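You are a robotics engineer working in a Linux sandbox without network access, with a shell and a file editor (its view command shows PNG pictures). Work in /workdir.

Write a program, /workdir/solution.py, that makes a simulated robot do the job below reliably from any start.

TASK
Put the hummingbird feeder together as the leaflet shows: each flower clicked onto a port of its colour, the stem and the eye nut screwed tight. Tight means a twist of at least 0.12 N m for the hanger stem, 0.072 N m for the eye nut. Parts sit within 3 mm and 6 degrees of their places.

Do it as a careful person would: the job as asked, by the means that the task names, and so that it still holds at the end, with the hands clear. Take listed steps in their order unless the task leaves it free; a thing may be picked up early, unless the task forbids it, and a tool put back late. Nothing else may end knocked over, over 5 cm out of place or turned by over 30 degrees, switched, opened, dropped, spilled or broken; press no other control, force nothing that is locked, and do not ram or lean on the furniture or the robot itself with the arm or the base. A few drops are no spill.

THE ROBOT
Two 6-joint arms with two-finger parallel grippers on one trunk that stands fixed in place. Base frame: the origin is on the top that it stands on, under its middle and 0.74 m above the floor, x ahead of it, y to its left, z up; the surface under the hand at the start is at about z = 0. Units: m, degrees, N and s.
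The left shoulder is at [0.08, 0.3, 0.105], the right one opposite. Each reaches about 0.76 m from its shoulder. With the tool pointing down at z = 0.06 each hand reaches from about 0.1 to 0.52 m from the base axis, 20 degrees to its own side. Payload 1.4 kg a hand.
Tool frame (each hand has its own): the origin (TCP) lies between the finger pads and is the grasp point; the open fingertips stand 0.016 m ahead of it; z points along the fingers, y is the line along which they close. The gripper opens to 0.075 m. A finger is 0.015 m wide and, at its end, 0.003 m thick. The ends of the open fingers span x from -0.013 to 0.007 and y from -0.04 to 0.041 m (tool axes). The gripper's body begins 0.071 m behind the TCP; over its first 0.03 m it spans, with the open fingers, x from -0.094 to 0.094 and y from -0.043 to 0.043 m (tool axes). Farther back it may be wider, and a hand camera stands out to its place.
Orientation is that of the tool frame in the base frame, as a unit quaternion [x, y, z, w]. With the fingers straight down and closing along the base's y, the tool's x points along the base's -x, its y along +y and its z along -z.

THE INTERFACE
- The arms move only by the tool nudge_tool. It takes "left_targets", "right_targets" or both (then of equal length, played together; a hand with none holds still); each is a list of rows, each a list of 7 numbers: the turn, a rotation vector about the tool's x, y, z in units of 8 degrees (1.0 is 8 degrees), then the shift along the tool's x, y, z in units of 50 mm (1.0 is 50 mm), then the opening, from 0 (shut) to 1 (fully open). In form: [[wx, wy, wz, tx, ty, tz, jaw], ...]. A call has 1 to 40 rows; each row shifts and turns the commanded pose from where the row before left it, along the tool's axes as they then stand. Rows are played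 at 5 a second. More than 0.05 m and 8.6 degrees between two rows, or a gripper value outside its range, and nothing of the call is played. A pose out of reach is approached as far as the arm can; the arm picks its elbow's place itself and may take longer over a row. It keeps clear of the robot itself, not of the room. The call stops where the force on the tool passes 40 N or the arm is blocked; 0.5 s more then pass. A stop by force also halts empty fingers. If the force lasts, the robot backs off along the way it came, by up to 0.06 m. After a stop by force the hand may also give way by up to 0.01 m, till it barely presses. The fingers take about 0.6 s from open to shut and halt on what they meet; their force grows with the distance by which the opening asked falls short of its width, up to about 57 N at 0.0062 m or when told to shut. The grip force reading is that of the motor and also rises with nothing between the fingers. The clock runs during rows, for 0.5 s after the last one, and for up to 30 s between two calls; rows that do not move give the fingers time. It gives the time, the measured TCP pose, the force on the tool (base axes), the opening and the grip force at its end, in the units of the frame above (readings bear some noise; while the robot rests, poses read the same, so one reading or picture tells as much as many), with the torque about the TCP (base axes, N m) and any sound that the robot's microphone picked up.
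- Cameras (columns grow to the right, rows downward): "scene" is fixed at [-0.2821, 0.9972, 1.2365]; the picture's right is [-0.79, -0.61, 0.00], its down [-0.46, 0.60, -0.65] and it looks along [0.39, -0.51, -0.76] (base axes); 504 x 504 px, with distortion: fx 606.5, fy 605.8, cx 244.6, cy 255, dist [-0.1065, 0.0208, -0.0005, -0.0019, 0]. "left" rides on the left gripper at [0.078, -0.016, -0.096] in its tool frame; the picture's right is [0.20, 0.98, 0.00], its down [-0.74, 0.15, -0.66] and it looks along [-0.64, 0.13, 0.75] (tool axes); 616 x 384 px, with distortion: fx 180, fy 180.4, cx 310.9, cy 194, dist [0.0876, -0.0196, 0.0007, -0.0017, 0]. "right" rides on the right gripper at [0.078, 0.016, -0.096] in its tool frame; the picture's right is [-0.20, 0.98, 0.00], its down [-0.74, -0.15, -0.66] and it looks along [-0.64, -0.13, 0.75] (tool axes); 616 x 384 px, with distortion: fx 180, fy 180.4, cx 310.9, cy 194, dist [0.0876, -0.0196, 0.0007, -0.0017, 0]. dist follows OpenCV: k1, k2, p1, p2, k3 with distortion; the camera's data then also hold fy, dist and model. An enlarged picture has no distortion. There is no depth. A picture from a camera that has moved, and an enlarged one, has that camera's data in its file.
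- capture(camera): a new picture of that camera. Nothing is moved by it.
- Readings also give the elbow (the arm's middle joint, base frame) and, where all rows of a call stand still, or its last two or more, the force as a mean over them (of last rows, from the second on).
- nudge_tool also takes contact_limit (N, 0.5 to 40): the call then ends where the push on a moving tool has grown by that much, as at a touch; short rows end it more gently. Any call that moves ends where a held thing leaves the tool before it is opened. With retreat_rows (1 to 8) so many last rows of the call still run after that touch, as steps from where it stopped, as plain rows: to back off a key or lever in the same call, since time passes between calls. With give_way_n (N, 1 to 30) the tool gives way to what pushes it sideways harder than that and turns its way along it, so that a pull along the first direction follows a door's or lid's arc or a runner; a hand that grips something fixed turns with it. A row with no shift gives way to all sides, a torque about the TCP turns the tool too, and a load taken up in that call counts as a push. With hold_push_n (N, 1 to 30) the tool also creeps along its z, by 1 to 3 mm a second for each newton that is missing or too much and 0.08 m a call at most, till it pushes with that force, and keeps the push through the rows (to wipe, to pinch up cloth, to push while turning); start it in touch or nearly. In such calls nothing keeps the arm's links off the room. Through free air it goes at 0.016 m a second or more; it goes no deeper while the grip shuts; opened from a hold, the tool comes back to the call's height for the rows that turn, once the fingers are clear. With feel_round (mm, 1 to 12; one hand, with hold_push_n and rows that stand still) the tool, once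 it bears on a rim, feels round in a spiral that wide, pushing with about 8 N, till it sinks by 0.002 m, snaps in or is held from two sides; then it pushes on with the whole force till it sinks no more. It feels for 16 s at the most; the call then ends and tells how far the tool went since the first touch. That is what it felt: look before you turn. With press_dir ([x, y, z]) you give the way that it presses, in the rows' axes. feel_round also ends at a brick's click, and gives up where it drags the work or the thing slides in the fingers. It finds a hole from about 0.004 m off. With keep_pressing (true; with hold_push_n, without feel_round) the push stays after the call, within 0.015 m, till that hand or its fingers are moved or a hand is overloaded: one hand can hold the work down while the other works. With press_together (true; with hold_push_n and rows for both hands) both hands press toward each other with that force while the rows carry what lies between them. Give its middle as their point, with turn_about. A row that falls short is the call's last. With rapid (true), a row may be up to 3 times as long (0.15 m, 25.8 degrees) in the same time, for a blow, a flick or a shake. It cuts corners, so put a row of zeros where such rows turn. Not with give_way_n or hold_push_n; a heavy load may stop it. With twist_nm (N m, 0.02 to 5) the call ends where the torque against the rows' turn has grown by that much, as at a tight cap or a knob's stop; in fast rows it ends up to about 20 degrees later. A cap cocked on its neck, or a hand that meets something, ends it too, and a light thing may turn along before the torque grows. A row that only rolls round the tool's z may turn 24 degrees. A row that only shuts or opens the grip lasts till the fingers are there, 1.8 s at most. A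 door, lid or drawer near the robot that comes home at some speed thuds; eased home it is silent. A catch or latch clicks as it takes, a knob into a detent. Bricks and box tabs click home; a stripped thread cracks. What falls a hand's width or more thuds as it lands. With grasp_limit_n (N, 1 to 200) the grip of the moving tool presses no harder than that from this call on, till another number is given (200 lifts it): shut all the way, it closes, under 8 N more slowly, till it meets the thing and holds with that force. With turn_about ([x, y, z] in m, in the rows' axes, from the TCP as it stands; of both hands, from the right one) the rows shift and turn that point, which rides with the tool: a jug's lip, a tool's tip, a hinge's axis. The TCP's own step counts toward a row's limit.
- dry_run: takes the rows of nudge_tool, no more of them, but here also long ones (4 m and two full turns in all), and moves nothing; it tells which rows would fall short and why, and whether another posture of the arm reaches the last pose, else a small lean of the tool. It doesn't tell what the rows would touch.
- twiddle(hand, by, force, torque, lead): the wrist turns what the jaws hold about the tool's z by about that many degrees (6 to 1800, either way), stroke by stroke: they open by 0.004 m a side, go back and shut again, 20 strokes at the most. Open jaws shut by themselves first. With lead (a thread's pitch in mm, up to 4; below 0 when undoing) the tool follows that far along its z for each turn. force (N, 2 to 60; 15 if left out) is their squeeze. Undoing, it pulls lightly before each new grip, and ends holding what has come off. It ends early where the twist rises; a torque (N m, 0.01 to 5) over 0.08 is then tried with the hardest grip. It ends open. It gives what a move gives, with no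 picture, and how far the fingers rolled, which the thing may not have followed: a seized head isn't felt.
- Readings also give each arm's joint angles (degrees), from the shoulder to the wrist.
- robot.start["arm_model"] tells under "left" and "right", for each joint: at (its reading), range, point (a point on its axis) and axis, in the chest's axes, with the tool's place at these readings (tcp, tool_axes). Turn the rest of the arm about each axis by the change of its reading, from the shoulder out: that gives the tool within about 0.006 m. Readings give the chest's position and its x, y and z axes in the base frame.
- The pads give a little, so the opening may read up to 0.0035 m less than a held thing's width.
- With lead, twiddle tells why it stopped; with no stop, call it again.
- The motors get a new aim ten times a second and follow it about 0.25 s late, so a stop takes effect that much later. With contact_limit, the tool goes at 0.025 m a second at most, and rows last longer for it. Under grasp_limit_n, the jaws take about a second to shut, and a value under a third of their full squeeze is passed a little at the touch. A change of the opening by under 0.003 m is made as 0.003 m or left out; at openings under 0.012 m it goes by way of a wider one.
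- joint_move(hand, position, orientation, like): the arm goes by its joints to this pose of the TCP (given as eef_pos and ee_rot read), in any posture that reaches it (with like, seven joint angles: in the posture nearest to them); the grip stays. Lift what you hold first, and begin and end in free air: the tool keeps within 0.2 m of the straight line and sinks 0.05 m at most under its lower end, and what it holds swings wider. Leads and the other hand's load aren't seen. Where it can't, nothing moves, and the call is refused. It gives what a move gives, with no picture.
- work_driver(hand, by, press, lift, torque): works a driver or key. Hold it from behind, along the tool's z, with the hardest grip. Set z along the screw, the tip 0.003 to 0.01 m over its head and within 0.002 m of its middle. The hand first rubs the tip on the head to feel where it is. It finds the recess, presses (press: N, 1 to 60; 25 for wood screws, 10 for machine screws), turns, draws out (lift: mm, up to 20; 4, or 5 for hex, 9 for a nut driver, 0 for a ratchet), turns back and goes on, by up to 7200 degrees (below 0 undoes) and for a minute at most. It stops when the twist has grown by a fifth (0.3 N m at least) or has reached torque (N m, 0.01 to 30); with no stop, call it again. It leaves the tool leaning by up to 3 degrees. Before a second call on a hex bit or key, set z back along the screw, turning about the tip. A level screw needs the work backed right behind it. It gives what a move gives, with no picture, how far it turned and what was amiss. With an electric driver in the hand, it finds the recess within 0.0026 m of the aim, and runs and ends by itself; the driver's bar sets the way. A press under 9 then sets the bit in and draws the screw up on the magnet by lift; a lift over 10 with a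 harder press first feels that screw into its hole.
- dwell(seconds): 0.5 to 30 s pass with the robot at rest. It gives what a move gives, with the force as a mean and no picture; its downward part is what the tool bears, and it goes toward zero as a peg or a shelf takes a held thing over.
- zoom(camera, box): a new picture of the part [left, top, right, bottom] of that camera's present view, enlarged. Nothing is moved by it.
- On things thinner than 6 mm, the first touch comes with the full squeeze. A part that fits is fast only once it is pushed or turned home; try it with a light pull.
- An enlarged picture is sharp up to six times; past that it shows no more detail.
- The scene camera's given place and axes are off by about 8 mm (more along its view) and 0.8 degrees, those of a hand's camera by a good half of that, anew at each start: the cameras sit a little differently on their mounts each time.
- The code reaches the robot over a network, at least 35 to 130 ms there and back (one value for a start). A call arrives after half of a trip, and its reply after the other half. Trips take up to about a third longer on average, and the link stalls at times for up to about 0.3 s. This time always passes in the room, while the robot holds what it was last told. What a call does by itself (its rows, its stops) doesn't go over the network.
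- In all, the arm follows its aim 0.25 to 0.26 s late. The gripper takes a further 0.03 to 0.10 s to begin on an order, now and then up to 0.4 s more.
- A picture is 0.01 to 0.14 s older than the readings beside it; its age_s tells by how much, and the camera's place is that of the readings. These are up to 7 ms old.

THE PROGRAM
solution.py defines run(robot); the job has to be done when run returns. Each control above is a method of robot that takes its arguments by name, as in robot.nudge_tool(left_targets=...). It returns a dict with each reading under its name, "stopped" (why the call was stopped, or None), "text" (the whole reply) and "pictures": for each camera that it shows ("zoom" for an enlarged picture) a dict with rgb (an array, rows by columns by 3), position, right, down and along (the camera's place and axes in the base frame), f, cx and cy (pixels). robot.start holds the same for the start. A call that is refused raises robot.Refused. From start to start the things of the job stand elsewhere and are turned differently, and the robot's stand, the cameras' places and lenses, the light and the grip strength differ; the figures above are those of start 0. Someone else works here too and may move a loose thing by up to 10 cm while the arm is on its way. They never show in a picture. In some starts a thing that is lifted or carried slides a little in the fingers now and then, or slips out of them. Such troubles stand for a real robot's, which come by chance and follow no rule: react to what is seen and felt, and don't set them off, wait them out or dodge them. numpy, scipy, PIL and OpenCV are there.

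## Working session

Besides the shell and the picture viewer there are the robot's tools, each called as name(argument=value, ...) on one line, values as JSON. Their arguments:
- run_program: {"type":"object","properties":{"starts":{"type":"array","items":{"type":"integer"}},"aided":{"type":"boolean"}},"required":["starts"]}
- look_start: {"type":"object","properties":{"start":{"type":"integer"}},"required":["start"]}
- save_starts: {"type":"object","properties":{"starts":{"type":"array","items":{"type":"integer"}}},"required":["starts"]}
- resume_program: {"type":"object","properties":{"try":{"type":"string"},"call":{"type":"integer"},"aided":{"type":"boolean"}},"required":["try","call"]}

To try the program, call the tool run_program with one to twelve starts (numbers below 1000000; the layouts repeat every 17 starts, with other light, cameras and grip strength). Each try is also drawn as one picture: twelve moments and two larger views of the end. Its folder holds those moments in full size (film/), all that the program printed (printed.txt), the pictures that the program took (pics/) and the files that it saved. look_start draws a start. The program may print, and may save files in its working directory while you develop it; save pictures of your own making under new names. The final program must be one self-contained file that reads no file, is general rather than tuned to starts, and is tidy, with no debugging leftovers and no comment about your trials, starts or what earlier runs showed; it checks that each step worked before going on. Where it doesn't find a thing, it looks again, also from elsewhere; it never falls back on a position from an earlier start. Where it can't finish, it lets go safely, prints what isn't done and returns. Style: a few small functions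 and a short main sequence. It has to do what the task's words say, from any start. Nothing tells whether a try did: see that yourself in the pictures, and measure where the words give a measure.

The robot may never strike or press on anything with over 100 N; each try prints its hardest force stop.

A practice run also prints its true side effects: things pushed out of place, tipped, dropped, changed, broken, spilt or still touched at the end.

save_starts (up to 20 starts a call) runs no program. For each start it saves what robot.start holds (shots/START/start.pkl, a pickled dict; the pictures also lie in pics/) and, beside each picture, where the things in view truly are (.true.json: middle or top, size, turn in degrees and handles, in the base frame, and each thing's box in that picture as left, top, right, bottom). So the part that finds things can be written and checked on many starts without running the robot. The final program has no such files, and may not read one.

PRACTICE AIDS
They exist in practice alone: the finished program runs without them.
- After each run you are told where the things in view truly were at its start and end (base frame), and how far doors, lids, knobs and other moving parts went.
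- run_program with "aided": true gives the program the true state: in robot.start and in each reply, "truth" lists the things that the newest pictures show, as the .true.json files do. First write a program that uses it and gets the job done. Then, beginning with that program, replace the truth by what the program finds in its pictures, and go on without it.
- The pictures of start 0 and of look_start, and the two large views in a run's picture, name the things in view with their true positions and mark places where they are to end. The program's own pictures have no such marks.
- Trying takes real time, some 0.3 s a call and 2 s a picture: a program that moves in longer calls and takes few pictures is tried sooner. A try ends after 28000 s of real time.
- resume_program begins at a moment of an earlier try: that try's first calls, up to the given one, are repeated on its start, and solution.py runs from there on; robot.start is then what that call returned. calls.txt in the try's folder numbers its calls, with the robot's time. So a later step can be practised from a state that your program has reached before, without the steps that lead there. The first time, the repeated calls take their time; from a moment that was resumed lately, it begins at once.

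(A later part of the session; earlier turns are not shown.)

```bash
cd /workdir/dev; wc -l p[1-9]*.py; cat p1_kin.py p2_shapes.py
```

```text
  153 p1_kin.py
   85 p2_shapes.py
  223 p3_vision.py
   76 p3b_cal.py
  267 p4_motion.py
  138 p5_scene.py
  246 p6_pick.py
  220 p7_mount.py
   50 p8_main.py
 1458 total
import contextlib
import heapq
import itertools
from dataclasses import dataclass, replace
from typing import NamedTuple

import cv2
import numpy as np
from scipy.linalg import block_diag
from scipy.ndimage import gaussian_filter1d, map_coordinates
from scipy.optimize import least_squares, nnls
from scipy.spatial.transform import Rotation

# ------------------------------------------------------------------ geometry

MM = 1e-3
DEG = np.pi / 180
UP = np.array([0.0, 0.0, 1.0])


def rot(axis, angle):
    """Rotation about axis 0, 1 or 2 (x, y, z); a stack of them for an array of angles."""
    c, s = np.cos(angle), np.sin(angle)
    i, j = (axis + 1) % 3, (axis + 2) % 3
    R = np.zeros(np.shape(angle) + (3, 3))
    R[..., axis, axis] = 1
    R[..., i, i], R[..., i, j], R[..., j, i], R[..., j, j] = c, -s, s, c
    return R


def turn(vector):
    return Rotation.from_rotvec(vector).as_matrix()


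def turn_vector(R):
    return Rotation.from_matrix(R).as_rotvec()


def unit(v):
    return np.asarray(v, float) / np.linalg.norm(v, axis=-1, keepdims=True)


def pose(p=(0, 0, 0), R=np.eye(3)):
    T = np.zeros(np.shape(R)[:-2] + (4, 4))
    T[..., :3, :3], T[..., :3, 3], T[..., 3, 3] = R, p, 1
    return T


inv = np.linalg.inv


def apply(T, points):
    return np.asarray(points) @ np.swapaxes(T[..., :3, :3], -1, -2) + (T[:3, 3] if T.ndim == 2 else T[:, None, :3, 3])


def nudged(T, x):
    """T shifted by x[:3] and turned about its own origin by x[3:], both in the outer frame."""
    return pose(T[:3, 3] + x[:3], turn(x[3:]) @ T[:3, :3])


def pose_error(T, reference):
    """The shift and turn that nudge the reference to T."""
    return np.concatenate([T[..., :3, 3] - reference[..., :3, 3],
                           turn_vector(T[..., :3, :3] @ np.swapaxes(reference[..., :3, :3], -1, -2))], -1)


def lifted(T, height):
    return pose(UP * height) @ T


def swung(T, centre, angle, axis=UP):
    """T turned about the line through centre."""
    return pose(centre, turn(axis * angle)) @ pose(-np.asarray(centre)) @ T


def heading(v):
    return np.arctan2(v[1], v[0])


def wrapped(angle, period=2 * np.pi):
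    return (angle + period / 2) % period - period / 2


def first(entry):
    return entry[0]


def slant(a, b=UP):
    return np.arccos(np.clip(np.dot(a, b), -1, 1))


# ---------------------------------------------------------------- kinematics
# Joints are in radians from the posture with the upper arm upright and the tool pointing down.

SIDE = {"left": 1.0, "right": -1.0}
TOOL_DOWN = np.diag([-1.0, 1.0, -1.0])
WRIST_TO_TCP = np.array([0.044, 0.0, 0.1663])
JOINT_LOW = np.array([-140, -84, -85, -175, -84, -114]) * DEG
JOINT_HIGH = np.array([140, 114, 82, -3.5, 84, 114]) * DEG


def arm_base(hand):
    return np.array([0.06, 0.3 * SIDE[hand], 0.0])


def skeleton(hand, q):
    """Shoulder, elbow, forearm end and wrist centre, and the tool pose, for one posture or a stack."""
    q = np.asarray(q).T
    swing = rot(2, q[0])
    hand_axes = swing @ rot(1, q[1] + q[2] + q[3])
    shoulder = arm_base(hand) + swing @ [0.02, 0, 0.105]
    elbow = shoulder + swing @ rot(1, q[1]) @ [0, 0, 0.264]
    knuckle = elbow + swing @ rot(1, q[1] + q[2]) @ [0.245, 0, 0.06]
    wrist = knuckle + hand_axes @ [0, 0, -0.074]
    R = hand_axes @ rot(0, q[4]) @ rot(2, q[5]) @ TOOL_DOWN
    return shoulder, elbow, knuckle, wrist, pose(wrist + R @ WRIST_TO_TCP, R)


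def forward(hand, q):
    return skeleton(hand, q)[-1]


def inverse(hand, T, stretch=0.97):
    """Joints for a tool pose; NaN where it lies beyond the arm's length."""
    wrist = T[:3, 3] - T[:3, :3] @ WRIST_TO_TCP - arm_base(hand)
    swing = heading(wrist)
    M = rot(2, -swing) @ T[:3, :3] @ TOOL_DOWN
    pitch, side, roll = np.arctan2(M[0, 2], M[2, 2]), -np.arcsin(np.clip(M[1, 2], -1, 1)), np.arctan2(M[1, 0], M[1, 1])
    x = np.hypot(wrist[0], wrist[1]) - 0.02 + 0.074 * np.sin(pitch)
    z = wrist[2] - 0.105 + 0.074 * np.cos(pitch)
    upper, fore = 0.264, np.hypot(0.245, 0.06)
    c = (x * x + z * z - upper ** 2 - fore ** 2) / (2 * upper * fore)
    if abs(c) > stretch:
        return np.full(6, np.nan)
    bend = np.arccos(c)
    shoulder = np.arctan2(x, z) - np.arctan2(fore * np.sin(bend), upper + fore * c)
    elbow = bend - np.arctan2(0.245, 0.06)
    return np.array([swing, shoulder, elbow, pitch - shoulder - elbow, side, roll])


def joint_margin(q):
    """Degrees left to the nearest joint limit over all postures q; negative when out of reach."""
    q = np.asarray(q)
    return -90.0 if np.isnan(q).any() else min((q - JOINT_LOW).min(), (JOINT_HIGH - q).min()) / DEG


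def tool_axes(yaw, lean):
    """Tool that points down and, by lean, toward the heading yaw; the camera is then behind and below."""
    return rot(2, yaw) @ rot(1, -lean) @ TOOL_DOWN


def bearing(hand, point):
    return heading(np.asarray(point)[:2] - arm_base(hand)[:2])


# --------------------------------------------------------------------- parts
# Sizes are written in mm. A part's frame lies on the table under it, with z up.


def around(radius, n):
    return radius * rot(2, np.arange(n) * 2 * np.pi / n)[:, :2, 0]


def circle(radius, z, at=(0, 0), n=48):
    return np.c_[around(radius, n) + at, np.full(n, z)] * MM


def lathe(*profile, at=(0, 0), n=48):
    """A convex piece, turned from (radius, z) pairs."""
    return np.vstack([circle(radius, z, at, n) for radius, z in profile])


def hoop(section, n):
    """The convex pieces of a ring with the given (radius, z) section."""
    cuts = np.stack([circle(radius, z, n=n) for radius, z in section], 1)
    return [np.vstack(pair) for pair in zip(cuts, np.roll(cuts, 1, 0))]


def moved(T, pieces):
    return [apply(T, piece) for piece in pieces]


def pieces_of(shape):
    return [piece for _, pieces in shape for piece in pieces]


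@dataclass(eq=False)
class Kind:
    name: str
    shape: list  # (colour, convex pieces), the lowest first, whose outline shows against what lies behind
    body: list  # (radius, bottom, top) of the cylinders that enclose it
    patch: tuple  # colour, height, inner and outer radius of its patch from above, and its least contrast
    period: float = 0  # degrees after which it looks the same again; 0 for a round thing


def flower_shape(colour, profile):
    return [(colour, [lathe(*profile, at=at, n=24) for at in around(7.3, 5)]), ("black", [circle(1.85, 11)])]


def hand_shape(width):
    """The fingers and their carriage in the tool's frame."""
    cuts = [[(x, y, z) for x in xs for y in (-0.5, thick)] for z, xs, thick in ((16.5, (-5, 7.5), 3.5), (-24, (-18, 8), 12), (-62, (-85, 9), 28))]
    cuts = np.array(cuts) * MM + (0, width / 2, 0)
    carriage = np.array(list(itertools.product((-95, 10), (-45, 45), (-62, -90)))) * MM
    return [np.vstack(cuts[k:k + 2]) * (1, side, 1) for k in (0, 1) for side in (1, -1)] + [carriage]


PETAL = [(4, 0), (6.7, 2.5), (7.6, 5.5), (7.6, 8.5), (7.3, 11)]
PORTS = [(colour, at) for colour, at in zip(["yellow", "white"] * 3, around(53, 6))]
SPOKE = np.vstack([circle(2, r, at=(0, 4), n=8)[:, [2, 0, 1]] for r in (79, 101)])
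EYE = moved(pose(UP * 28 * MM, rot(0, 90 * DEG)), hoop(around(2, 12) + (11, 0), 12))
NUT_PIECES = [lathe((11.9, 0), (13, 1.1), (13, 12.2), (4, 18.3))] + EYE
NUT_LYING = pose([-14 * MM, 0, 13 * MM], rot(1, 90 * DEG) @ rot(2, 90 * DEG))

BASIN = Kind("basin", [("white", [lathe((83, 27), (83, 30.3), n=96), lathe((74.4, 30), (74.4, 42.5), n=96)]),
                       ("yellow", [lathe((2.8, 43), (2.8, 84))])],
             [(83, 0, 43), (3, 0, 84)], ("white", 35, 0, 78, 4))
RING = Kind("perch ring", [("red", hoop(around(2.9, 12) + (101, 3), 36) + hoop([(76, 0), (76, 10.8), (79.5, 0), (79.5, 10.8)], 36)
                            + [SPOKE @ rot(2, k * 60 * DEG) for k in range(6)])],
            [(104, 0, 11)], ("red", 5, 72, 106, 20), 60)
COVER = Kind("cover", [("red", [lathe((77, 0), (79, 2.5), (76, 6), n=96), lathe((13, 6), (13, 22))])]
             + [(colour, [circle(10.2, 6, at), lathe((3.5, 6), (3.5, 14), at=at)]) for colour, at in PORTS],
             [(79, 0, 14), (13, 0, 22)], ("red", 5, 0, 77, 50), 120)
YELLOW = Kind("yellow flower", flower_shape("yellow", PETAL), [(14, 0, 11)], ("yellow", 7, 0, 12, 50), 72)
WHITE = Kind("white flower", flower_shape("white", PETAL[2:]), [(14, 0, 11)], ("white", 9, 0, 11, 8), 72)  # its foot lies in shade
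SEAL = Kind("sealing ring", [("black", [lathe((11.55, 0), (12, 0.45), (12, 7.55), (11.55, 8))])], [(12, 0, 8)], ("black", 4, 0, 10, 50))
STEM = Kind("hanger stem", [("yellow", [lathe((11.9, 0), (13, 1.1), (13, 12.5), (4, 18.3)), lathe((3.9, 18), (3.9, 66)),
                                        lathe((4, 64), (11, 67.6), (11, 70)), lathe((2.8, 70), (2.8, 121))])],
            [(13, 0, 18), (4, 0, 121), (11, 64, 70)], ("yellow", 7, 0, 11, 35))
GUARD = Kind("rain guard", [("green", [lathe((60, 0), (60, 1), (12, 19), n=96), lathe((12, 19), (12, 28))])],
             [(60, 0, 8), (40, 0, 16), (12, 0, 28)], ("green", 3, 0, 58, 30))
MOAT = Kind("ant moat", [("red", [lathe((26, 0), (28, 1.5), (28, 26))])], [(28, 0, 27)], ("red", 13, 0, 25, 35))
NUT = Kind("eye nut", [("yellow", NUT_PIECES)], [(13, 0, 41)], ("yellow", 14, 0, 12, 30), 180)
LYING_NUTS = [Kind("lying nut", [("yellow", moved(NUT_LYING @ pose(R=rot(2, roll * DEG)), NUT_PIECES))],
                   [(22, 0, 26)], ("yellow", 13, 0, 18, 25), 360) for roll in range(0, 180, 30)]
FLOWERS = [YELLOW, WHITE]
LARGE = [COVER, BASIN, RING, GUARD, MOAT]
KIT = LARGE + [STEM] + [YELLOW] * 3 + [LYING_NUTS[0], SEAL] + [WHITE] * 3
```

```bash
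cd /workdir/dev; cat p3_vision.py p3b_cal.py
```

```text
# -------------------------------------------------------------------- vision

# How far a part may be from where it is expected: shift and turn along its x, y and z.
ROUGHLY = (0.02, 0.02, 0.015, 0.06, 0.06, 0.5)
ON_TABLE = (0.02, 0.02, 0.003, 0.015, 0.015, 0.5)
SHADES = {"red": lambda r, g, b: r - g, "green": lambda r, g, b: g - r, "yellow": lambda r, g, b: np.minimum(r, g) - b,
          "white": lambda r, g, b: np.minimum(r, g), "black": lambda r, g, b: -np.maximum(np.maximum(r, g), b)}


class Picture:
    """An undistorted picture with the pose of its camera, and the arm and posture it was taken from."""

    def __init__(self, data, camera, hand=None, q=None):
        self.rgb, self.camera, self.hand, self.q = data["rgb"], camera, hand, q
        self.f, self.centre = data["f"], np.array([data["cx"], data["cy"]])
        self.size = np.array(self.rgb.shape[1::-1])
        self.dark = self.shade("black") > -65
        self.screen = np.zeros(self.dark.shape, np.uint8)  # where the hand, or what it holds, hides the view

    def shade(self, colour):
        """How much of a colour each pixel has."""
        return SHADES[colour](*np.float32(cv2.split(self.rgb)))

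    def hide(self, pieces, T):
        self.screen = self.screen | silhouette(self, pieces, T)[2]

    def pixels(self, points):
        P = apply(inv(self.camera), points)
        return P[..., :2] / np.maximum(P[..., 2:], 0.01) * self.f + self.centre

    def ray(self, pixel):
        return unit(self.camera[:3, :3] @ np.r_[(pixel - self.centre) / self.f, 1])

    def inside(self, pixels, border=3):
        return ((pixels > border) & (pixels < self.size - 1 - border)).all(-1)


def sample(image, pixels, order=1):
    return map_coordinates(image, [pixels[..., 1], pixels[..., 0]], order=order, mode="nearest")


def silhouette(picture, pieces, T):
    """The pieces' corners in space, the two ends of each side of their outlines, and the mask that they cover."""
    points = apply(T, np.vstack(pieces))
    pixels = picture.pixels(points).astype(np.float32)
    mask, sides, first = np.zeros(picture.dark.shape, np.uint8), [], 0
    for piece in pieces:
        hull = first + cv2.convexHull(pixels[first:first + len(piece)], returnPoints=False)[:, 0]
        cv2.fillConvexPoly(mask, np.int32(pixels[hull] * 16), 1, shift=4)
        sides.append([hull, np.r_[hull[1:], hull[0]]])
        first += len(piece)
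    return points, np.hstack(sides), mask


def outline(picture, pieces, T, screen):
    """Points along the part of the pieces' outline that is in view, its outward normals, the points' spacing in pixels,
    and the screen with the pieces added."""
    points, (a, b), mask = silhouette(picture, pieces, T)
    side = picture.pixels(points[b]) - picture.pixels(points[a])
    length = np.linalg.norm(side, axis=1) + 1e-9
    run = np.cumsum(length)
    spacing = np.clip(run[-1] / 150, 1.5, 6)
    along = np.arange(0.5, run[-1], spacing)
    k = np.searchsorted(run, along)
    points = points[b[k]] + (points[a[k]] - points[b[k]]) * ((run[k] - along) / length[k])[:, None]
    normals = side[k, ::-1] * (1, -1) / length[k, None]
    beside = picture.pixels(points) + 2 * normals
    keep = picture.inside(beside) & (sample(mask | screen, beside, 0) == 0)
    return points[keep], normals[keep], spacing, mask | screen


def edge_offsets(picture, colour, pixels, normals, reach):
    """How far along each normal the colour ends, and whether it clearly does; NaN where a finger is in the way."""
    steps = np.arange(-reach - 2, reach + 2.1, 0.5)
    profile = sample(picture.shade(colour), pixels[:, None] + normals[:, None] * steps[:, None])
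    fall = -2 * gaussian_filter1d(profile, 2, axis=1, order=1)
    k = 2 + np.argmax((fall * np.exp(-0.5 * (steps / reach) ** 2))[:, 2:-2], axis=1)
    before, peak, after = (fall[np.arange(len(k)), k + d] for d in (-1, 0, 1))
    offsets = steps[k] + 0.25 * np.clip((before - after) / np.minimum(before - 2 * peak + after, -1e-6), -2, 2)
    if colour != "black":
        hidden = sample(picture.dark, pixels + normals * (offsets[:, None] + 3), 0) | sample(picture.dark, pixels - normals, 0)
        offsets[hidden] = np.nan
    return offsets, peak > 4


def fit(picture, shape, guess, spread, doubt=0.008):
    """Pull a shape onto its edges in the picture, from a guess that is off by up to doubt.
    Gives the pose, its covariance and the share of the outline that lies on an edge."""
    T, axes = guess, block_diag(guess[:3, :3], guess[:3, :3], 1)
    prior = axes * np.r_[spread, 0.3] ** -2 @ axes.T
    zoom = picture.f / np.linalg.norm(apply(T, np.vstack(shape[-1][1]).mean(0)) - picture.camera[:3, 3])  # pixels per m
    for reach in np.geomspace(np.clip(doubt * zoom, 3, 40), 2.5, 6):
        samples, screen = [], picture.screen
        for colour, pieces in reversed(shape):
            points, normals, spacing, screen = outline(picture, pieces, T, screen)
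            if not colour:
                continue
            offset, strong = edge_offsets(picture, colour, picture.pixels(points), normals, reach)
            P = apply(inv(picture.camera), points)
            push = np.c_[normals, -(normals * P[:, :2]).sum(1) / P[:, 2]] * picture.f / P[:, 2:] @ picture.camera[:3, :3].T
            samples.append((np.c_[push, np.cross(points - T[:3, 3], push), np.ones(len(P))], offset, strong, np.full(len(P), spacing)))
        slopes, offsets, clear, lengths = map(np.concatenate, zip(*samples))
        shown = ~np.isnan(offsets)
        J, y = slopes[shown & clear], offsets[shown & clear]
        drift, step = np.r_[pose_error(T, guess), 0], np.zeros(7)
        for scale in np.geomspace(reach, reach / 4, 4):
            weight = 1 / (1 + ((y - J @ step) / scale) ** 2) / (scale ** 2 * max(0.5, len(y) / 150))
            information = J.T * weight @ J + prior
            step = np.linalg.solve(information, J.T * weight @ y - prior @ drift)
        T = nudged(T, step[:6])
    on_edge = lengths[shown & clear] @ (abs(y - J @ step) < min(0.6 + 0.5 * MM * zoom, 2.1))
    return T, inv(information)[:6, :6], on_edge / max(lengths @ shown, 22)


def best_turn(picture, kind, guess):
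    """The turn about z and the small shift that put most of a part's colours where the picture has them."""
    shifts = np.mgrid[-2:3, -2:3, :1].reshape(3, -1).T * (3.5 if kind.period == 360 else 2) * MM
    turns = rot(2, np.arange(-kind.period / 2, kind.period / 2, min(kind.period / 12, 10)) * DEG)
    poses = guess @ pose(shifts, turns[:, None].repeat(len(shifts), 1)).reshape(-1, 4, 4)
    score = 0
    for colour, pieces in (entry for entry in kind.shape if entry[0]):
        marks = np.vstack([0.3 * p.mean(0) + 0.7 * p[::1 + sum(map(len, pieces)) // 60] for p in pieces])
        score = score + sample(picture.shade(colour), picture.pixels(apply(poses, marks)), 0).mean(1)
    return poses[np.argmax(score)]


def match(picture, kind, guess, spread, doubt=0.008):
    """Fit a part whose turn about z is not known."""
    if 0 < kind.period < 360:
        guess = fit(picture, kind.shape[:1], guess, spread, doubt)[0]
    if kind.period:
        guess, doubt = best_turn(picture, kind, guess), 0.004
    return fit(picture, kind.shape, guess, spread, doubt)


def centre_on_dot(picture, guess, doubt):
    """Shift a flower in its own plane to where its black middle shows; its outline is easily lost in shadows."""
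    poses = guess @ np.array([pose((x, y, 0)) for x, y in itertools.product(np.arange(-doubt, doubt, 0.0006), repeat=2)])
    middle, ring = (sample(picture.shade("black"), picture.pixels(apply(poses, circle(radius, 11, n=8)))) for radius in (0.8, 3.5))
    contrast = middle.min(1) - ring.max(1)
    T, covariance, score = fit(picture, YELLOW.shape[1:], poses[contrast.argmax()], (0.001, 0.001, 1e-5, 1e-4, 1e-4, 1e-4), 0.001)
    return T, covariance, score * (contrast.max() > 20)


def patch_votes(picture, kind, grid, cell):
    """For each cell of a grid on the table, how clearly a patch like the part stands out there from plain surroundings."""
    colour, height, inner, outer, least = kind.patch
    points = grid + UP * height * MM
    pixels = picture.pixels(points).astype(np.float32)
    valid = picture.inside(pixels) & (unit(picture.camera[:3, 3] - points)[..., 2] > 0.4)
    robot = cv2.remap(np.uint8(picture.dark), pixels, None, cv2.INTER_NEAREST)
    if colour == "black":
        robot = cv2.morphologyEx(robot, cv2.MORPH_OPEN, np.ones((11, 11)))
    shade, valid = cv2.remap(picture.shade(colour), pixels, None, cv2.INTER_LINEAR), np.float32(valid & (robot == 0))
    n = int((outer + 20) * MM / cell)
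    radius = np.hypot(*np.mgrid[-n:n + 1, -n:n + 1]) * cell / MM

    def means(zone, *images):
        share, *sums = (cv2.filter2D(valid * image, -1, np.float32(zone / zone.sum())) for image in (1, *images))
        return [np.where(share > 0.5, total / np.maximum(share, 0.1), np.nan) for total in sums]

    around_it, square = means((radius > outer + 7) & (radius < outer + 20), shade, shade ** 2)
    contrast = means((radius >= inner) & (radius <= outer), shade)[0] - around_it
    return np.nan_to_num(contrast / (abs(contrast) + least + 2 * np.sqrt(abs(square - around_it ** 2))) - 0.15)


def patches(pictures, kind, centre, reach, most):
    """The places within reach of centre where the pictures best agree on a patch like the part."""
    outer = kind.patch[3] * MM
    cell = max(0.003, outer / 14)
    margin = int((outer + 0.02) / cell)
    x, y = (np.arange(-n, n + 1) * cell for n in np.int32(np.full(2, reach) / cell) + margin)
    grid = np.dstack(np.meshgrid(centre[0] + x, centre[1] + y, 0))
    inner = np.s_[margin:-margin, margin:-margin]
    votes, grid, found = sum(patch_votes(picture, kind, grid, cell) for picture in pictures)[inner], grid[inner], []
    while len(found) < most and votes.max() > 0:
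        found.append(grid[np.unravel_index(votes.argmax(), votes.shape)])
        votes[np.linalg.norm(grid - found[-1], axis=-1) < outer + 0.015] = 0
    return found


def stands_alone(picture, kind, T):
    """Whether what was fitted has the part's hue and lies on a plain surface."""
    mask = silhouette(picture, kind.shape[0][1], T)[2]
    width = max(2, int(0.004 * picture.f / np.linalg.norm(T[:3, 3] - picture.camera[:3, 3])))
    near, far = (cv2.dilate(mask, np.ones((3, 3)), iterations=k * width) for k in (1, 3))
    band = picture.rgb[(far > near) & ~picture.dark]
    if len(band) < 10 or not mask.any():
        return False
    plain = np.ptp(band, axis=1) < 0.25 * band.max(1)
    if plain.mean() < 0.5:
        return False
    r, g, b = np.median(picture.rgb[(mask > 0) & (~picture.dark | (kind is SEAL))], axis=0) / np.median(band[plain], axis=0)
    return {"yellow": 0.86 < g / r < 1.05 if kind is YELLOW else 0.65 < g / r < 0.89, "red": g < 0.6 * r, "green": g > 1.3 * r,
            "white": min(r, g, b) > 0.85, "black": max(r, g, b) < 0.5}[kind.patch[0]]


def detect(picture, kind, centre, reach, most, spread=ON_TABLE):
    """Pose, covariance and score of each likely part of a kind within reach of centre."""
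    fits = [match(picture, kind, pose(place), spread) for place in patches([picture], kind, centre, reach, most)]
    return [(T, covariance, score) for T, covariance, score in fits
            if score > 0.55 and abs(T[2, 3]) < 3 * spread[2] and stands_alone(picture, kind, T)]


LEAFLET_SLOPE = np.arctan2(0.143, 0.265)
LEAFLET_PRINT = {"red": [(150, 58), (150, 128), (50, 120), (-52, 35), (-52, 120), (-150, 120), (-52, 232), (-150, 218), (48, 27)],
                 "green": [(150, 24), (-50, 65), (-148, 155), (-138, 52), (-165, 52)]}


def find_leaflet(pictures):
    """The pose of the middle of the leaflet's front edge, from the red and green of its drawings."""
    tries = np.mgrid[0.34:0.7:0.015, -0.5:0.7:0.012, -0.35:0.36:0.07].reshape(3, -1).T
    for finer in (0.3, 0.1, 0):
        poses, score = pose(tries * (1, 1, 0), rot(2, tries[:, 2])), 0
        for colour, marks in LEAFLET_PRINT.items():
            points = apply(poses, np.insert(marks, 0, 0, axis=1) * MM @ rot(1, LEAFLET_SLOPE).T)
            for picture in pictures:
                pixels = picture.pixels(points)
                score = score + (np.clip(sample(picture.shade(colour), pixels, 0), 0, 50) * picture.inside(pixels)).sum(1)
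        tries = tries[np.argmax(score)] + np.mgrid[-5:6, -5:6, -5:6].reshape(3, -1).T * finer * np.array([0.015, 0.012, 0.07])
    return poses[np.argmax(score)]


# --------------------------------------------------------------- calibration
# Per arm: six joint offsets, then the shift and turn of its base, then those of its camera.

USUAL_ERRORS = np.r_[np.zeros(10), -0.9 * DEG, np.zeros(7)]
ERROR_SPREAD = np.r_[np.array([0.5, 0.5, 0.8, 2.5, 1.2, 2]) * DEG, np.array([10, 3, 3]) * MM, np.array([0.2, 0.25, 0.05]) * DEG,
                     np.full(3, 5 * MM), np.full(3, 0.35 * DEG)]
FINGERTIPS = np.array([[6.1, -39, 13.7], [6.1, 39, 13.7]]) * MM


def true_stand(hand, errors):
    return nudged(pose(arm_base(hand)), errors[6:12]) @ pose(-arm_base(hand))


def true_tool(hand, errors, q):
    return true_stand(hand, errors) @ forward(hand, q + errors[:6])


def camera_mount(hand, errors):
    right, along = unit([0.2025 * SIDE[hand], 0.9793, 0]), unit([-0.6423, 0.1324 * SIDE[hand], 0.755])
    axes = Rotation.from_matrix(np.c_[right, np.cross(along, right), along]).as_matrix()
    return nudged(pose([0.078, -0.0162 * SIDE[hand], -0.0965], axes), errors[12:])


class Sighting(NamedTuple):
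    hand: str
    q: np.ndarray
    seen: np.ndarray  # the part's pose in the camera's frame
    weight: np.ndarray  # turns its errors of place and tilt into standard deviations


def sighting(picture, T, covariance):
    floor = np.diag(np.r_[[1 * MM] * 3, [0.3 * DEG] * 2] ** 2)
    return Sighting(picture.hand, picture.q, inv(picture.camera) @ T, inv(np.linalg.cholesky(covariance[:5, :5] + floor)))


def calibrate(groups, tips):
    """The arms' errors that make all sightings of each part (a group) agree on one upright pose on the table."""
    index = np.repeat(np.arange(len(groups)), [len(group) for group in groups])
    hands, q, seen, weight = map(np.array, zip(*itertools.chain(*groups)))

    def unpack(x):
        return dict(zip(SIDE, USUAL_ERRORS + ERROR_SPREAD * x.reshape(2, -1)))

    def poses(errors):
        T = np.zeros_like(seen)
        for hand, e in errors.items():
            T[hands == hand] = true_tool(hand, e, q[hands == hand]) @ camera_mount(hand, e) @ seen[hands == hand]
        return T

    def misfit(x):
        errors = unpack(x[:36])
        T = poses(errors)
        off = np.c_[T[:, :2, 3] - x[36:].reshape(-1, 2)[index] / 100, T[:, 2, 3], -T[:, 1, 2], T[:, 0, 2]]
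        off = (weight @ off[..., None])[..., 0]
        size = (off ** 2).sum(1, keepdims=True) / 10 + 1e-9
        tip_off = [(unit(apply(inv(camera_mount(hand, errors[hand])), FINGERTIPS)) - rays).ravel() / 0.001 for hand, rays in tips.items()]
        return np.hstack([(off * np.sqrt(np.log1p(size) / size)).ravel(), *tip_off, x[:36]])

    T = poses(unpack(np.zeros(36)))
    x = np.r_[np.zeros(36), np.ravel([np.median(T[index == k, :2, 3], axis=0) * 100 for k in range(len(groups))])]
    x = least_squares(misfit, x, max_nfev=40, ftol=1e-4).x
    return unpack(x[:36]), x[36:].reshape(-1, 2) / 100


def fingertip_rays(pictures):
    """The directions of the open fingers' two tips, from pictures of them before different backgrounds."""
    picture, rays = pictures[0], []
    light = np.max([-p.shade("black") for p in pictures], axis=0)
    dark = light < np.dot(np.percentile(light, (3, 50)), (0.6, 0.4))
    _, labels, stats, _ = cv2.connectedComponentsWithStats(cv2.morphologyEx(np.uint8(dark), cv2.MORPH_OPEN, np.ones((3, 3))))
    for finger in sorted(1 + np.argsort(stats[1:, cv2.CC_STAT_AREA])[-2:], key=lambda k: stats[k, cv2.CC_STAT_LEFT]):
        end = np.argwhere(labels == finger)[:int(picture.f ** 2 / 4000), ::-1]
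        rays.append(np.r_[(end.mean(0) - picture.centre) / picture.f, 1])
    return unit(rays)
```

```bash
cd /workdir/dev; cat p4_motion.py p5_scene.py
```

```text
# -------------------------------------------------------------------- motion

FULL_OPENING = 0.075
STIFFNESS = np.array([80, 85, 80, 10, 10, 10])  # N m per radian


def friction(q):
    """How far each joint trails its aim; the shoulder's share grows with its load."""
    return np.array([0.34, max(0.55, 0.85 + np.sin(q[1])), 0.86, 0.74, 0.62, 0.62]) * DEG


def yielding(hand, q, force):
    """How far the joints give when the tool pushes with a force."""
    T = forward(hand, q)
    return pose_error(forward(hand, q + np.eye(6) * 1e-5), T)[:, :3] @ force / 1e-5 / STIFFNESS


class Failed(Exception):
    """A step did not work out."""


class Arm:
    """One arm: its readings, corrected by its calibration, and its moves by postures."""

    def __init__(self, robot, hand):
        self.robot, self.hand, self.errors = robot, hand, USUAL_ERRORS
        self.read(robot.start)
        self.aim, self.way, self.push, self.opening = self.q, np.zeros(6), 0.0, FULL_OPENING
        self.held, self.grip, self.held_width = None, None, 0.0  # the part in the fingers, its pose in the tool's frame and its width

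    def read(self, reply):
        self.reply, self.width = reply, reply[self.hand + "_width"]
        axes = Rotation.from_quat(reply[self.hand + "_ee_rot"]).as_matrix()
        self.q = inverse(self.hand, pose(reply[self.hand + "_eef_pos"], axes), stretch=1)

    def tool(self, q=None):
        return true_tool(self.hand, self.errors, self.q if q is None else q)

    def camera(self, q=None):
        return self.tool(q) @ camera_mount(self.hand, self.errors)

    def joints(self, T):
        return inverse(self.hand, inv(true_stand(self.hand, self.errors)) @ T) - self.errors[:6]

    def row(self, aim):
        """The row from the present aim to another."""
        step = inv(forward(self.hand, self.aim)) @ forward(self.hand, aim)
        return np.r_[turn_vector(step[:3, :3]) / (8 * DEG), step[:3, 3] / 0.05, self.opening / FULL_OPENING].tolist()

    def rows(self, postures, pushes):
        """Rows that lead each joint by as much as it trails, and by as much as it gives under a downward push."""
        rest, rows = self.q, []
        for q, push in zip(postures, np.broadcast_to(pushes, len(postures))):
            moving, give = (abs(q - rest) > 0.1 * DEG) | ((q - rest) * self.way > 0.01 * DEG), yielding(self.hand, q, -UP)
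            self.way, rest = np.where(moving, np.sign(q - rest), self.way), np.where(moving, q, rest)
            aim = np.where(moving, q + friction(q) * self.way, self.aim - give * self.push) + give * push
            rows.append(self.row(aim))
            self.aim, self.push = aim, push
        return rows

    def may_be_at(self, T):
        """Whether the robot finds the tool pose clear of its own body."""
        return "no clear posture" not in self.robot.dry_run(**{self.hand + "_targets": [self.row(self.joints(T))]})["text"]

    def photo(self, points=None, margin=0.0):
        """A picture of the whole view, or one enlarged to show the points with a margin round them."""
        centre = half = np.array([308.0, 192.0])
        if points is not None:
            P = np.vstack([apply(inv(self.camera()), points) + offset for offset in np.r_[np.eye(3), -np.eye(3)] * margin])
            pixels = 190 * P[:, :2] / np.maximum(P[:, 2:], 0.01)
            shown = (abs(pixels) < 1.1 * centre).all(1)
            pixels = centre + pixels[shown | ~shown.any()]
            half = half * np.clip((np.ptp(pixels, axis=0) / 2 / half).max(), 1 / 5, 1)
            centre = np.clip((pixels.min(0) + pixels.max(0)) / 2, half, 2 * centre - half)
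        data = self.robot.zoom(camera=self.hand, box=np.r_[centre - half, centre + half].round().tolist())["pictures"]["zoom"]
        picture = Picture(data, self.camera(), self.hand, self.q)
        picture.hide(hand_shape(self.width), self.tool())
        return picture


def play(moves, touching=False, push=0.0, **options):
    """Run postures, given as lists of one length by arm, and note where the arms got to."""
    robot = next(iter(moves)).robot
    reply = robot.nudge_tool(**{arm.hand + "_targets": arm.rows(postures, push) for arm, postures in moves.items()}, **options)
    cut_short = bool(reply["stopped"]) or "out of reach" in reply["text"]
    for arm in moves:
        before = arm.q
        arm.read(reply)
        if cut_short or not touching:
            slid = cut_short | ((arm.q - before) * arm.way > 0.15 * DEG)
            lag = friction(arm.q)
            arm.aim, arm.push = arm.q + np.where(slid, lag * arm.way, np.clip(arm.aim - arm.q, -lag, lag)), 0.0
        if arm.held and arm.opening == 0 and arm.width < 0.4 * arm.held_width:
            part, arm.held = arm.held, None
            part.pose, part.lost = pose(arm.tool()[:3, 3] * (1, 1, 0)), True
            raise Failed("the %s slipped out of the fingers" % part.kind.name)
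    return reply


def paced(hand, corners, speed):
    """Postures at one row's distance along straight lines between joint postures, slowing toward the end."""
    path = np.vstack([np.linspace(a, b, 12) for a, b in zip(corners, corners[1:])])
    T = forward(hand, path)
    steps = pose_error(T[1:], T[:-1])
    rows = np.maximum(np.linalg.norm(steps[:, :3], axis=1) / 0.05, np.linalg.norm(steps[:, 3:], axis=1) / (11 * DEG)) / speed
    run = np.r_[0, np.cumsum(rows + 1e-9)]
    left = np.r_[0, 0.15, 0.5, np.arange(1.1, run[-1], 1)]
    return np.array([np.interp(run[-1] - left[left < run[-1]][::-1], run, joint) for joint in path.T]).T


def sweep(routes, speed=1.0, touching=False):
    """Move arms together through their routes' postures."""
    paths = {arm: paced(arm.hand, [arm.q, *route], speed) for arm, route in routes.items()}
    n = max(map(len, paths.values())) + 1
    for first in range(0, n, 40):
        rows = np.arange(first, min(first + 40, n))
        reply = play({arm: path[np.minimum(rows, len(path) - 1)] for arm, path in paths.items()}, touching, rapid=True)
        if reply["stopped"]:
            break
    return reply


def between(A, B, n):
    """n poses on the straight way from A to B."""
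    return [nudged(A, pose_error(B, A) * k / n) for k in range(1, n + 1)]


def slide(arm, T, speed=0.3, touching=False):
    """Move the tool along a straight line."""
    route = [arm.joints(P) for P in between(arm.tool(), T, 4)]
    if joint_margin(route) < -2.5:
        raise Failed("out of the %s arm's reach" % arm.hand)
    return sweep({arm: route}, speed, touching)


def creep(arm, T, point, touching=False):
    """Bring a point of the tool's frame to its place for the pose T with no joint turning back, since that is never exact."""
    weights, now = np.array([1, 1, 1, 0.02, 0.02, 0.005]), arm.tool() @ pose(point)
    slopes = pose_error(arm.tool(arm.q + np.diag(arm.way) * 1e-4) @ pose(point), now) / 1e-4
    steps = nnls((slopes * weights).T, pose_error(T @ pose(point), now) * weights)[0]
    return sweep({arm: [arm.q + steps * arm.way]}, 0.15, touching)


def press(arm, push):
    """Change the downward push of a resting tool, in N."""
    pushes = np.r_[np.linspace(arm.push, push, 2 + int(abs(push - arm.push) / 4)), push]
    return play({arm: [arm.q] * len(pushes)}, True, pushes, rapid=True)


def set_jaws(arm, opening, **options):
    arm.opening = min(opening, FULL_OPENING)
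    return play({arm: [arm.q]}, True, **options)


# ----------------------------------------------------------------- clearance

# The robot's fixed parts, with the room that it keeps round them, as rods: two ends and a radius.
STANDS = [((0, 0, 0), (0, 0, 0.034), 0.055), ((0.01, 0, 0.1), (-0.19, 0, 0.56), 0.03)] + [
    (arm_base(hand) + a, arm_base(hand) + b, radius) for hand in SIDE
    for a, b, radius in [((0, 0, 0), (0, 0, 0.068), 0.07), ((0, -0.07, 0.018), (0, 0.07, 0.018), 0.04)]]


def hand_spheres(hand, opening):
    """Spheres (x, y, z, radius) in the tool's frame that enclose the hand; the two fingertips come first."""
    y = opening / 2 / MM
    finger = [(0, y + 2, 11, 5), (-3, y + 4, -4, 10), (-8, y + 8, -25, 15), (-10, y + 12, -52, 19), (-40, y + 12, -54, 19),
              (-75, y + 10, -66, 16), (-44, 30, -82, 33)]
    body = [(-44, 0, -120, 35), (-44, 0, -170, 55), (40, -8 * SIDE[hand], -110, 13), (85, -17 * SIDE[hand], -104, 22)]
    return np.array([(a, side * b, c, r) for a, b, c, r in finger for side in (1, -1)] + body) * MM


def arm_spheres(arm, q, opening, carried=()):
    """Centres and radii of spheres round the hand, what it carries and the forearm, for a stack of postures."""
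    _, elbow, knuckle, wrist, _ = skeleton(arm.hand, q)
    spheres = np.vstack([hand_spheres(arm.hand, opening), *carried])
    links = [elbow + (knuckle - elbow) * share for share in np.linspace(0, 1, 5)] + [wrist]
    return np.hstack([apply(arm.tool(q), spheres[:, :3]), np.stack(links, 1)]), np.r_[spheres[:, 3], [0.045] * len(links)]


def part_spheres(kind, grip):
    rims = [circle(radius, z, n=6 + int(radius / 5)) for radius, *ends in kind.body for z in ends]
    return [np.insert(apply(grip, rim), 3, 0, axis=1) for rim in rims]


def gap_to_rod(points, a, b, radius):
    rod = np.subtract(b, a)
    share = np.clip(((points - a) * rod).sum(-1) / (rod ** 2).sum(-1), 0, 1)
    return np.linalg.norm(points - a - share[..., None] * rod, axis=-1) - radius


def clearance(scene, arm, q, opening, carried=(), ignore=(), other_posture=None):
    """For each posture, the least gap to the things, the robot itself and, but for the fingers' ends, the table."""
    q = np.atleast_2d(q)
    points, radii = arm_spheres(arm, q, opening, carried)
    shoulder, elbow = (joint[:, None] for joint in skeleton(arm.hand, q)[:2])
    gaps = [(gap_to_rod(points, *rod) + radii) / 2 + 0.01 for rod in STANDS]  # these are rough, and count half
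    gaps.append(points[..., 2] + 0.02 * (radii < 0.012))
    gaps.append(np.where(np.arange(len(radii)) < len(radii) - 6, gap_to_rod(points, shoulder, elbow, 0.038), 1))
    other = scene.other(arm)
    other_posture = other.q if other_posture is None else other_posture
    centres, sizes = arm_spheres(other, other_posture[None], other.opening)
    gaps.append((np.linalg.norm(points[:, :, None] - centres[0, 6:], axis=-1) - sizes[6:]).min(-1) - 0.02)
    gaps.append(gap_to_rod(points, *skeleton(other.hand, other_posture)[:2], 0.05))
    x, y, z = np.moveaxis(apply(inv(scene.leaflet), points), -1, 0)
    gaps.append(np.max([z * np.sin(LEAFLET_SLOPE) - x * np.cos(LEAFLET_SLOPE), abs(y) - 0.215, z - 0.27, x - 0.2], axis=0))
    for part in set(scene.parts) - {arm.held, *ignore}:
        x, y, z = np.moveaxis(points - part.place, -1, 0)
        for radius, bottom, top in np.array(part.kind.body) * MM:
            gaps.append(np.hypot(np.maximum(np.hypot(x, y) - radius, 0), np.maximum(np.maximum(bottom - z, z - top), 0)))
    return (np.min(gaps, axis=0) - radii).min(1)


def free_route(scene, arm, goal, room):
    """The shortest of many routes to a posture that keeps the given room, or else the one that comes nearest to that."""
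    carried = part_spheres(arm.held.kind, arm.grip) if arm.held else ()
    ends = clearance(scene, arm, [arm.q, goal], arm.opening, carried)

    def shortfall(route):
        path = paced(arm.hand, [arm.q, *route], 0.4)
        tips = arm.tool(path)[:, :3, 3]
        wanted = np.min([ends[k] - 0.002 + 0.25 * np.linalg.norm(tips - arm.tool(q)[:3, 3], axis=1) for k, q in enumerate((arm.q, goal))], axis=0)
        return (np.minimum(wanted, room) - clearance(scene, arm, path, arm.opening, carried)).max(initial=0)

    routes = [[goal]]
    for size in np.linspace(0.03, 1, 150):
        rise = size * (np.array([0, -25, -12, 10, 0, 0]) + scene.random.normal(size=(2, 6)) * (12, 15, 15, 20, 8, 30)) * DEG
        share = np.sort(scene.random.random(2) * 2 - 0.5).clip(0, 1)[:, None]
        routes.append([*np.clip(arm.q + (goal - arm.q) * share + rise, JOINT_LOW, JOINT_HIGH), goal])
    best = np.inf, None
    for route in routes:
        best = min(best, (shortfall(route), route), key=first)
        if best[0] <= 0:
            break
    if best[0] > room - 0.01:
        raise Failed("no free way for the %s arm" % arm.hand)
    return best[1]


def travel(scene, arm, goal, speed=1.0):
    """Go to a posture round whatever is in the way, more widely if the robot holds the arm up."""
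    for room in (0.025, 0.04, 0.055):
        sweep({arm: free_route(scene, arm, goal, room)}, speed)
        if abs(arm.q - goal).max() < 5 * DEG:
            return
    raise Failed("the %s arm is held up" % arm.hand)


def parked(arm):
    return np.array([45 * SIDE[arm.hand], -10, 8, -10, 0, 0]) * DEG


def park(scene, arm):
    if abs(arm.q - parked(arm)).max() > 5 * DEG:
        travel(scene, arm, parked(arm))


def awkwardness(scene, arm, T, opening, rise=0.04, carried=(), ignore=()):
    """How badly a tool pose, and the way down to it, suit an arm; infinite where they cannot be had."""
    q = np.array([arm.joints(lifted(T, height)) for height in (0, rise)])
    margin, lean = joint_margin(q), slant(-T[:3, 2]) / DEG
    if margin < 0 or lean > 88:
        return np.inf
    gap = clearance(scene, arm, q, opening, carried, ignore, parked(scene.other(arm))).min()
    return np.inf if gap < -0.002 else (max(0, 0.02 - gap) * 250 + max(0, 9 - margin) / 4 + lean / 15
                                        + (q[0, 5] / (70 * DEG)) ** 2 + max(0, -15 - q[0, 2] / DEG) / 8)


# --------------------------------------------------------------------- scene


class Part:
    def __init__(self, kind, T, lost=False):
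        self.kind, self.pose, self.lost = kind, T, lost
        self.source = T  # where it was last picked up

    @property
    def place(self):
        return self.pose[:3, 3]

    @property
    def radius(self):
        return max(self.kind.body)[0] * MM

    def corners(self):
        return apply(self.pose, np.vstack(pieces_of(self.kind.shape)))


def apart(a, b):
    return np.linalg.norm(np.asarray(a)[:2] - np.asarray(b)[:2])


def look_out(azimuth, roll=0):
    """A posture high over the table with the tool pointing down."""
    return np.array([azimuth, 0, 0, -6, 0, roll]) * DEG


class Scene:
    """The two arms and what they have seen."""

    def __init__(self, robot):
        self.parts, self.leaflet, self.feeder = [], None, None
        self.free_ports = list(range(len(PORTS)))
        self.random, self.setbacks = np.random.default_rng(0), 0  # plans vary more with each failure of a step
        self.left, self.right = self.arms = Arm(robot, "left"), Arm(robot, "right")

    def other(self, arm):
        return self.right if arm is self.left else self.left

    def of(self, kind):
        return [part for part in self.parts if part.kind.name == kind.name]

    def calibrate(self, groups, tips, pictures):
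        errors, places = calibrate(groups, tips)
        for arm in self.arms:
            arm.errors = errors[arm.hand]
            for picture in pictures:
                if picture.hand == arm.hand:
                    picture.camera = arm.camera(picture.q)
        return places

    def room(self, places, among):
        """How far places on the table lie from the robot's feet, the leaflet and the given parts."""
        x, y, _ = np.transpose(apply(inv(self.leaflet), places))
        places = np.asarray(places)[..., :2]
        gaps = [np.maximum(-0.005 - x, abs(y) - 0.215), np.linalg.norm(places, axis=-1) - 0.06,
                (abs(abs(places) - (0.06, 0.3)) - (0.04, 0.105)).max(-1)]
        return np.min(gaps + [np.linalg.norm(places - part.place[:2], axis=-1) - part.radius for part in among], axis=0)

    def has_room_for(self, kind, place, among):
        """Whether a part could lie there."""
        return self.room(place, []) > 0 and all(apart(place, part.place) > 0.85 * (part.radius + max(kind.body)[0] * MM) for part in among)


def gather(scene, pictures, kinds, known=(), spread=ON_TABLE):
    """The parts of the given kinds that the pictures show best, each with its sightings."""
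    found = {}
    for kind, wanted in itertools.groupby(kinds):
        count, candidates = len(list(wanted)), []
        places = [place for place in patches(pictures, kind, (0.3, 0), (0.45, 0.88), 30) if scene.has_room_for(kind, place, [*known, *found])]
        for place in places[:count + 3]:
            views = sorted((p for p in pictures if p.inside(p.pixels(place))), key=lambda p: apart(p.camera[:3, 3], place))
            seen = [(score, T, sighting(picture, T, covariance)) for picture in views[:9]
                    for T, covariance, score in detect(picture, kind, place, 4 * spread[2], 1, spread)]
            if sum(entry[0] - 0.6 for entry in seen) > 0.25:
                candidates.append(sorted(seen, key=lambda entry: -entry[0]))
        for seen in sorted(candidates, key=lambda seen: -sum(entry[0] - 0.6 for entry in seen))[:count]:
            T = seen[0][1]
            found[Part(kind, pose(T[:3, 3] * (1, 1, 0), rot(2, heading(T[:, 0]))))] = [entry[2] for entry in seen]
    return found


def look_round(scene, azimuths, pictures, tips):
    rolls = [-90, 0, 90]
    for pair in azimuths:
        for roll in rolls:
            sweep({arm: [look_out(azimuth, roll)] for arm, azimuth in zip(scene.arms, pair)}, 1.2)
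            for arm in scene.arms:
                pictures.append(arm.photo())
                if roll == 0:
                    tips[arm.hand].append(arm.photo(apply(arm.tool(), FINGERTIPS), 0.018))
        rolls.reverse()


def survey(scene):
    """Look over the table with both hands, calibrate the arms on what they see, and note where everything lies."""
    sweep({arm: [arm.q + np.array([0, -9, -3, 2, 0, 0]) * DEG, look_out(arm.q[0] / DEG), look_out(0)] for arm in scene.arms})
    pictures, tips = [], {"left": [], "right": []}
    for azimuths in ([(-55, -55), (0, 0), (55, 55)], [(100, 28), (28, -28), (-28, -100)]):
        look_round(scene, azimuths, pictures, tips)
        rays = {hand: fingertip_rays(tips[hand][-3:]) for hand in tips}
        scene.leaflet = find_leaflet(pictures)
        scene.calibrate(gather(scene, pictures, LARGE, spread=ROUGHLY).values(), rays, pictures)
        scene.leaflet = find_leaflet(pictures)
        found = gather(scene, pictures, KIT)
        for part, place in zip(found, scene.calibrate(found.values(), rays, pictures)):
            part.pose[:2, 3] = place
        scene.parts = list(found)
        if len(found) == len(KIT):
            break
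    for kind in KIT:
        if len(scene.of(kind)) < KIT.count(kind):
            scene.parts.append(Part(kind, pose(), lost=True))
    scene.feeder = scene.of(BASIN)[0]


def search(scene, part):
    """Find a part again by looking down from one side after another, first round where it was."""
    others = [other for other in scene.parts if other is not part and not other.lost]
    kinds = [NUT, *LYING_NUTS[::2]] if part.kind in [NUT, *LYING_NUTS] else [part.kind]
    views = [(arm, look_out(azimuth, roll)) for arm in scene.arms for azimuth in range(-100, 101, 25) for roll in (-90, 0, 90)]
    views = [(arm, q) for arm, q in views if clearance(scene, arm, q, FULL_OPENING, other_posture=parked(scene.other(arm))) > 0.015]
    views.sort(key=lambda view: apart(apply(view[0].tool(view[1]), (0.02, 0, 0.2)), part.place))
    pictures = []
    for arm, q in views[:6] + views[6::3]:
        park(scene, scene.other(arm))
        arm.opening = FULL_OPENING
        travel(scene, arm, q)
        pictures.append(arm.photo())
        for found in (found for kind in kinds for found in gather(scene, pictures, [kind], others)):
            if len(pictures) > 4 or apart(found.place, part.place) < 0.2:
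                part.kind, part.pose, part.lost = found.kind, found.pose, False
                return
    raise Failed("the %s cannot be found" % part.kind.name)
```

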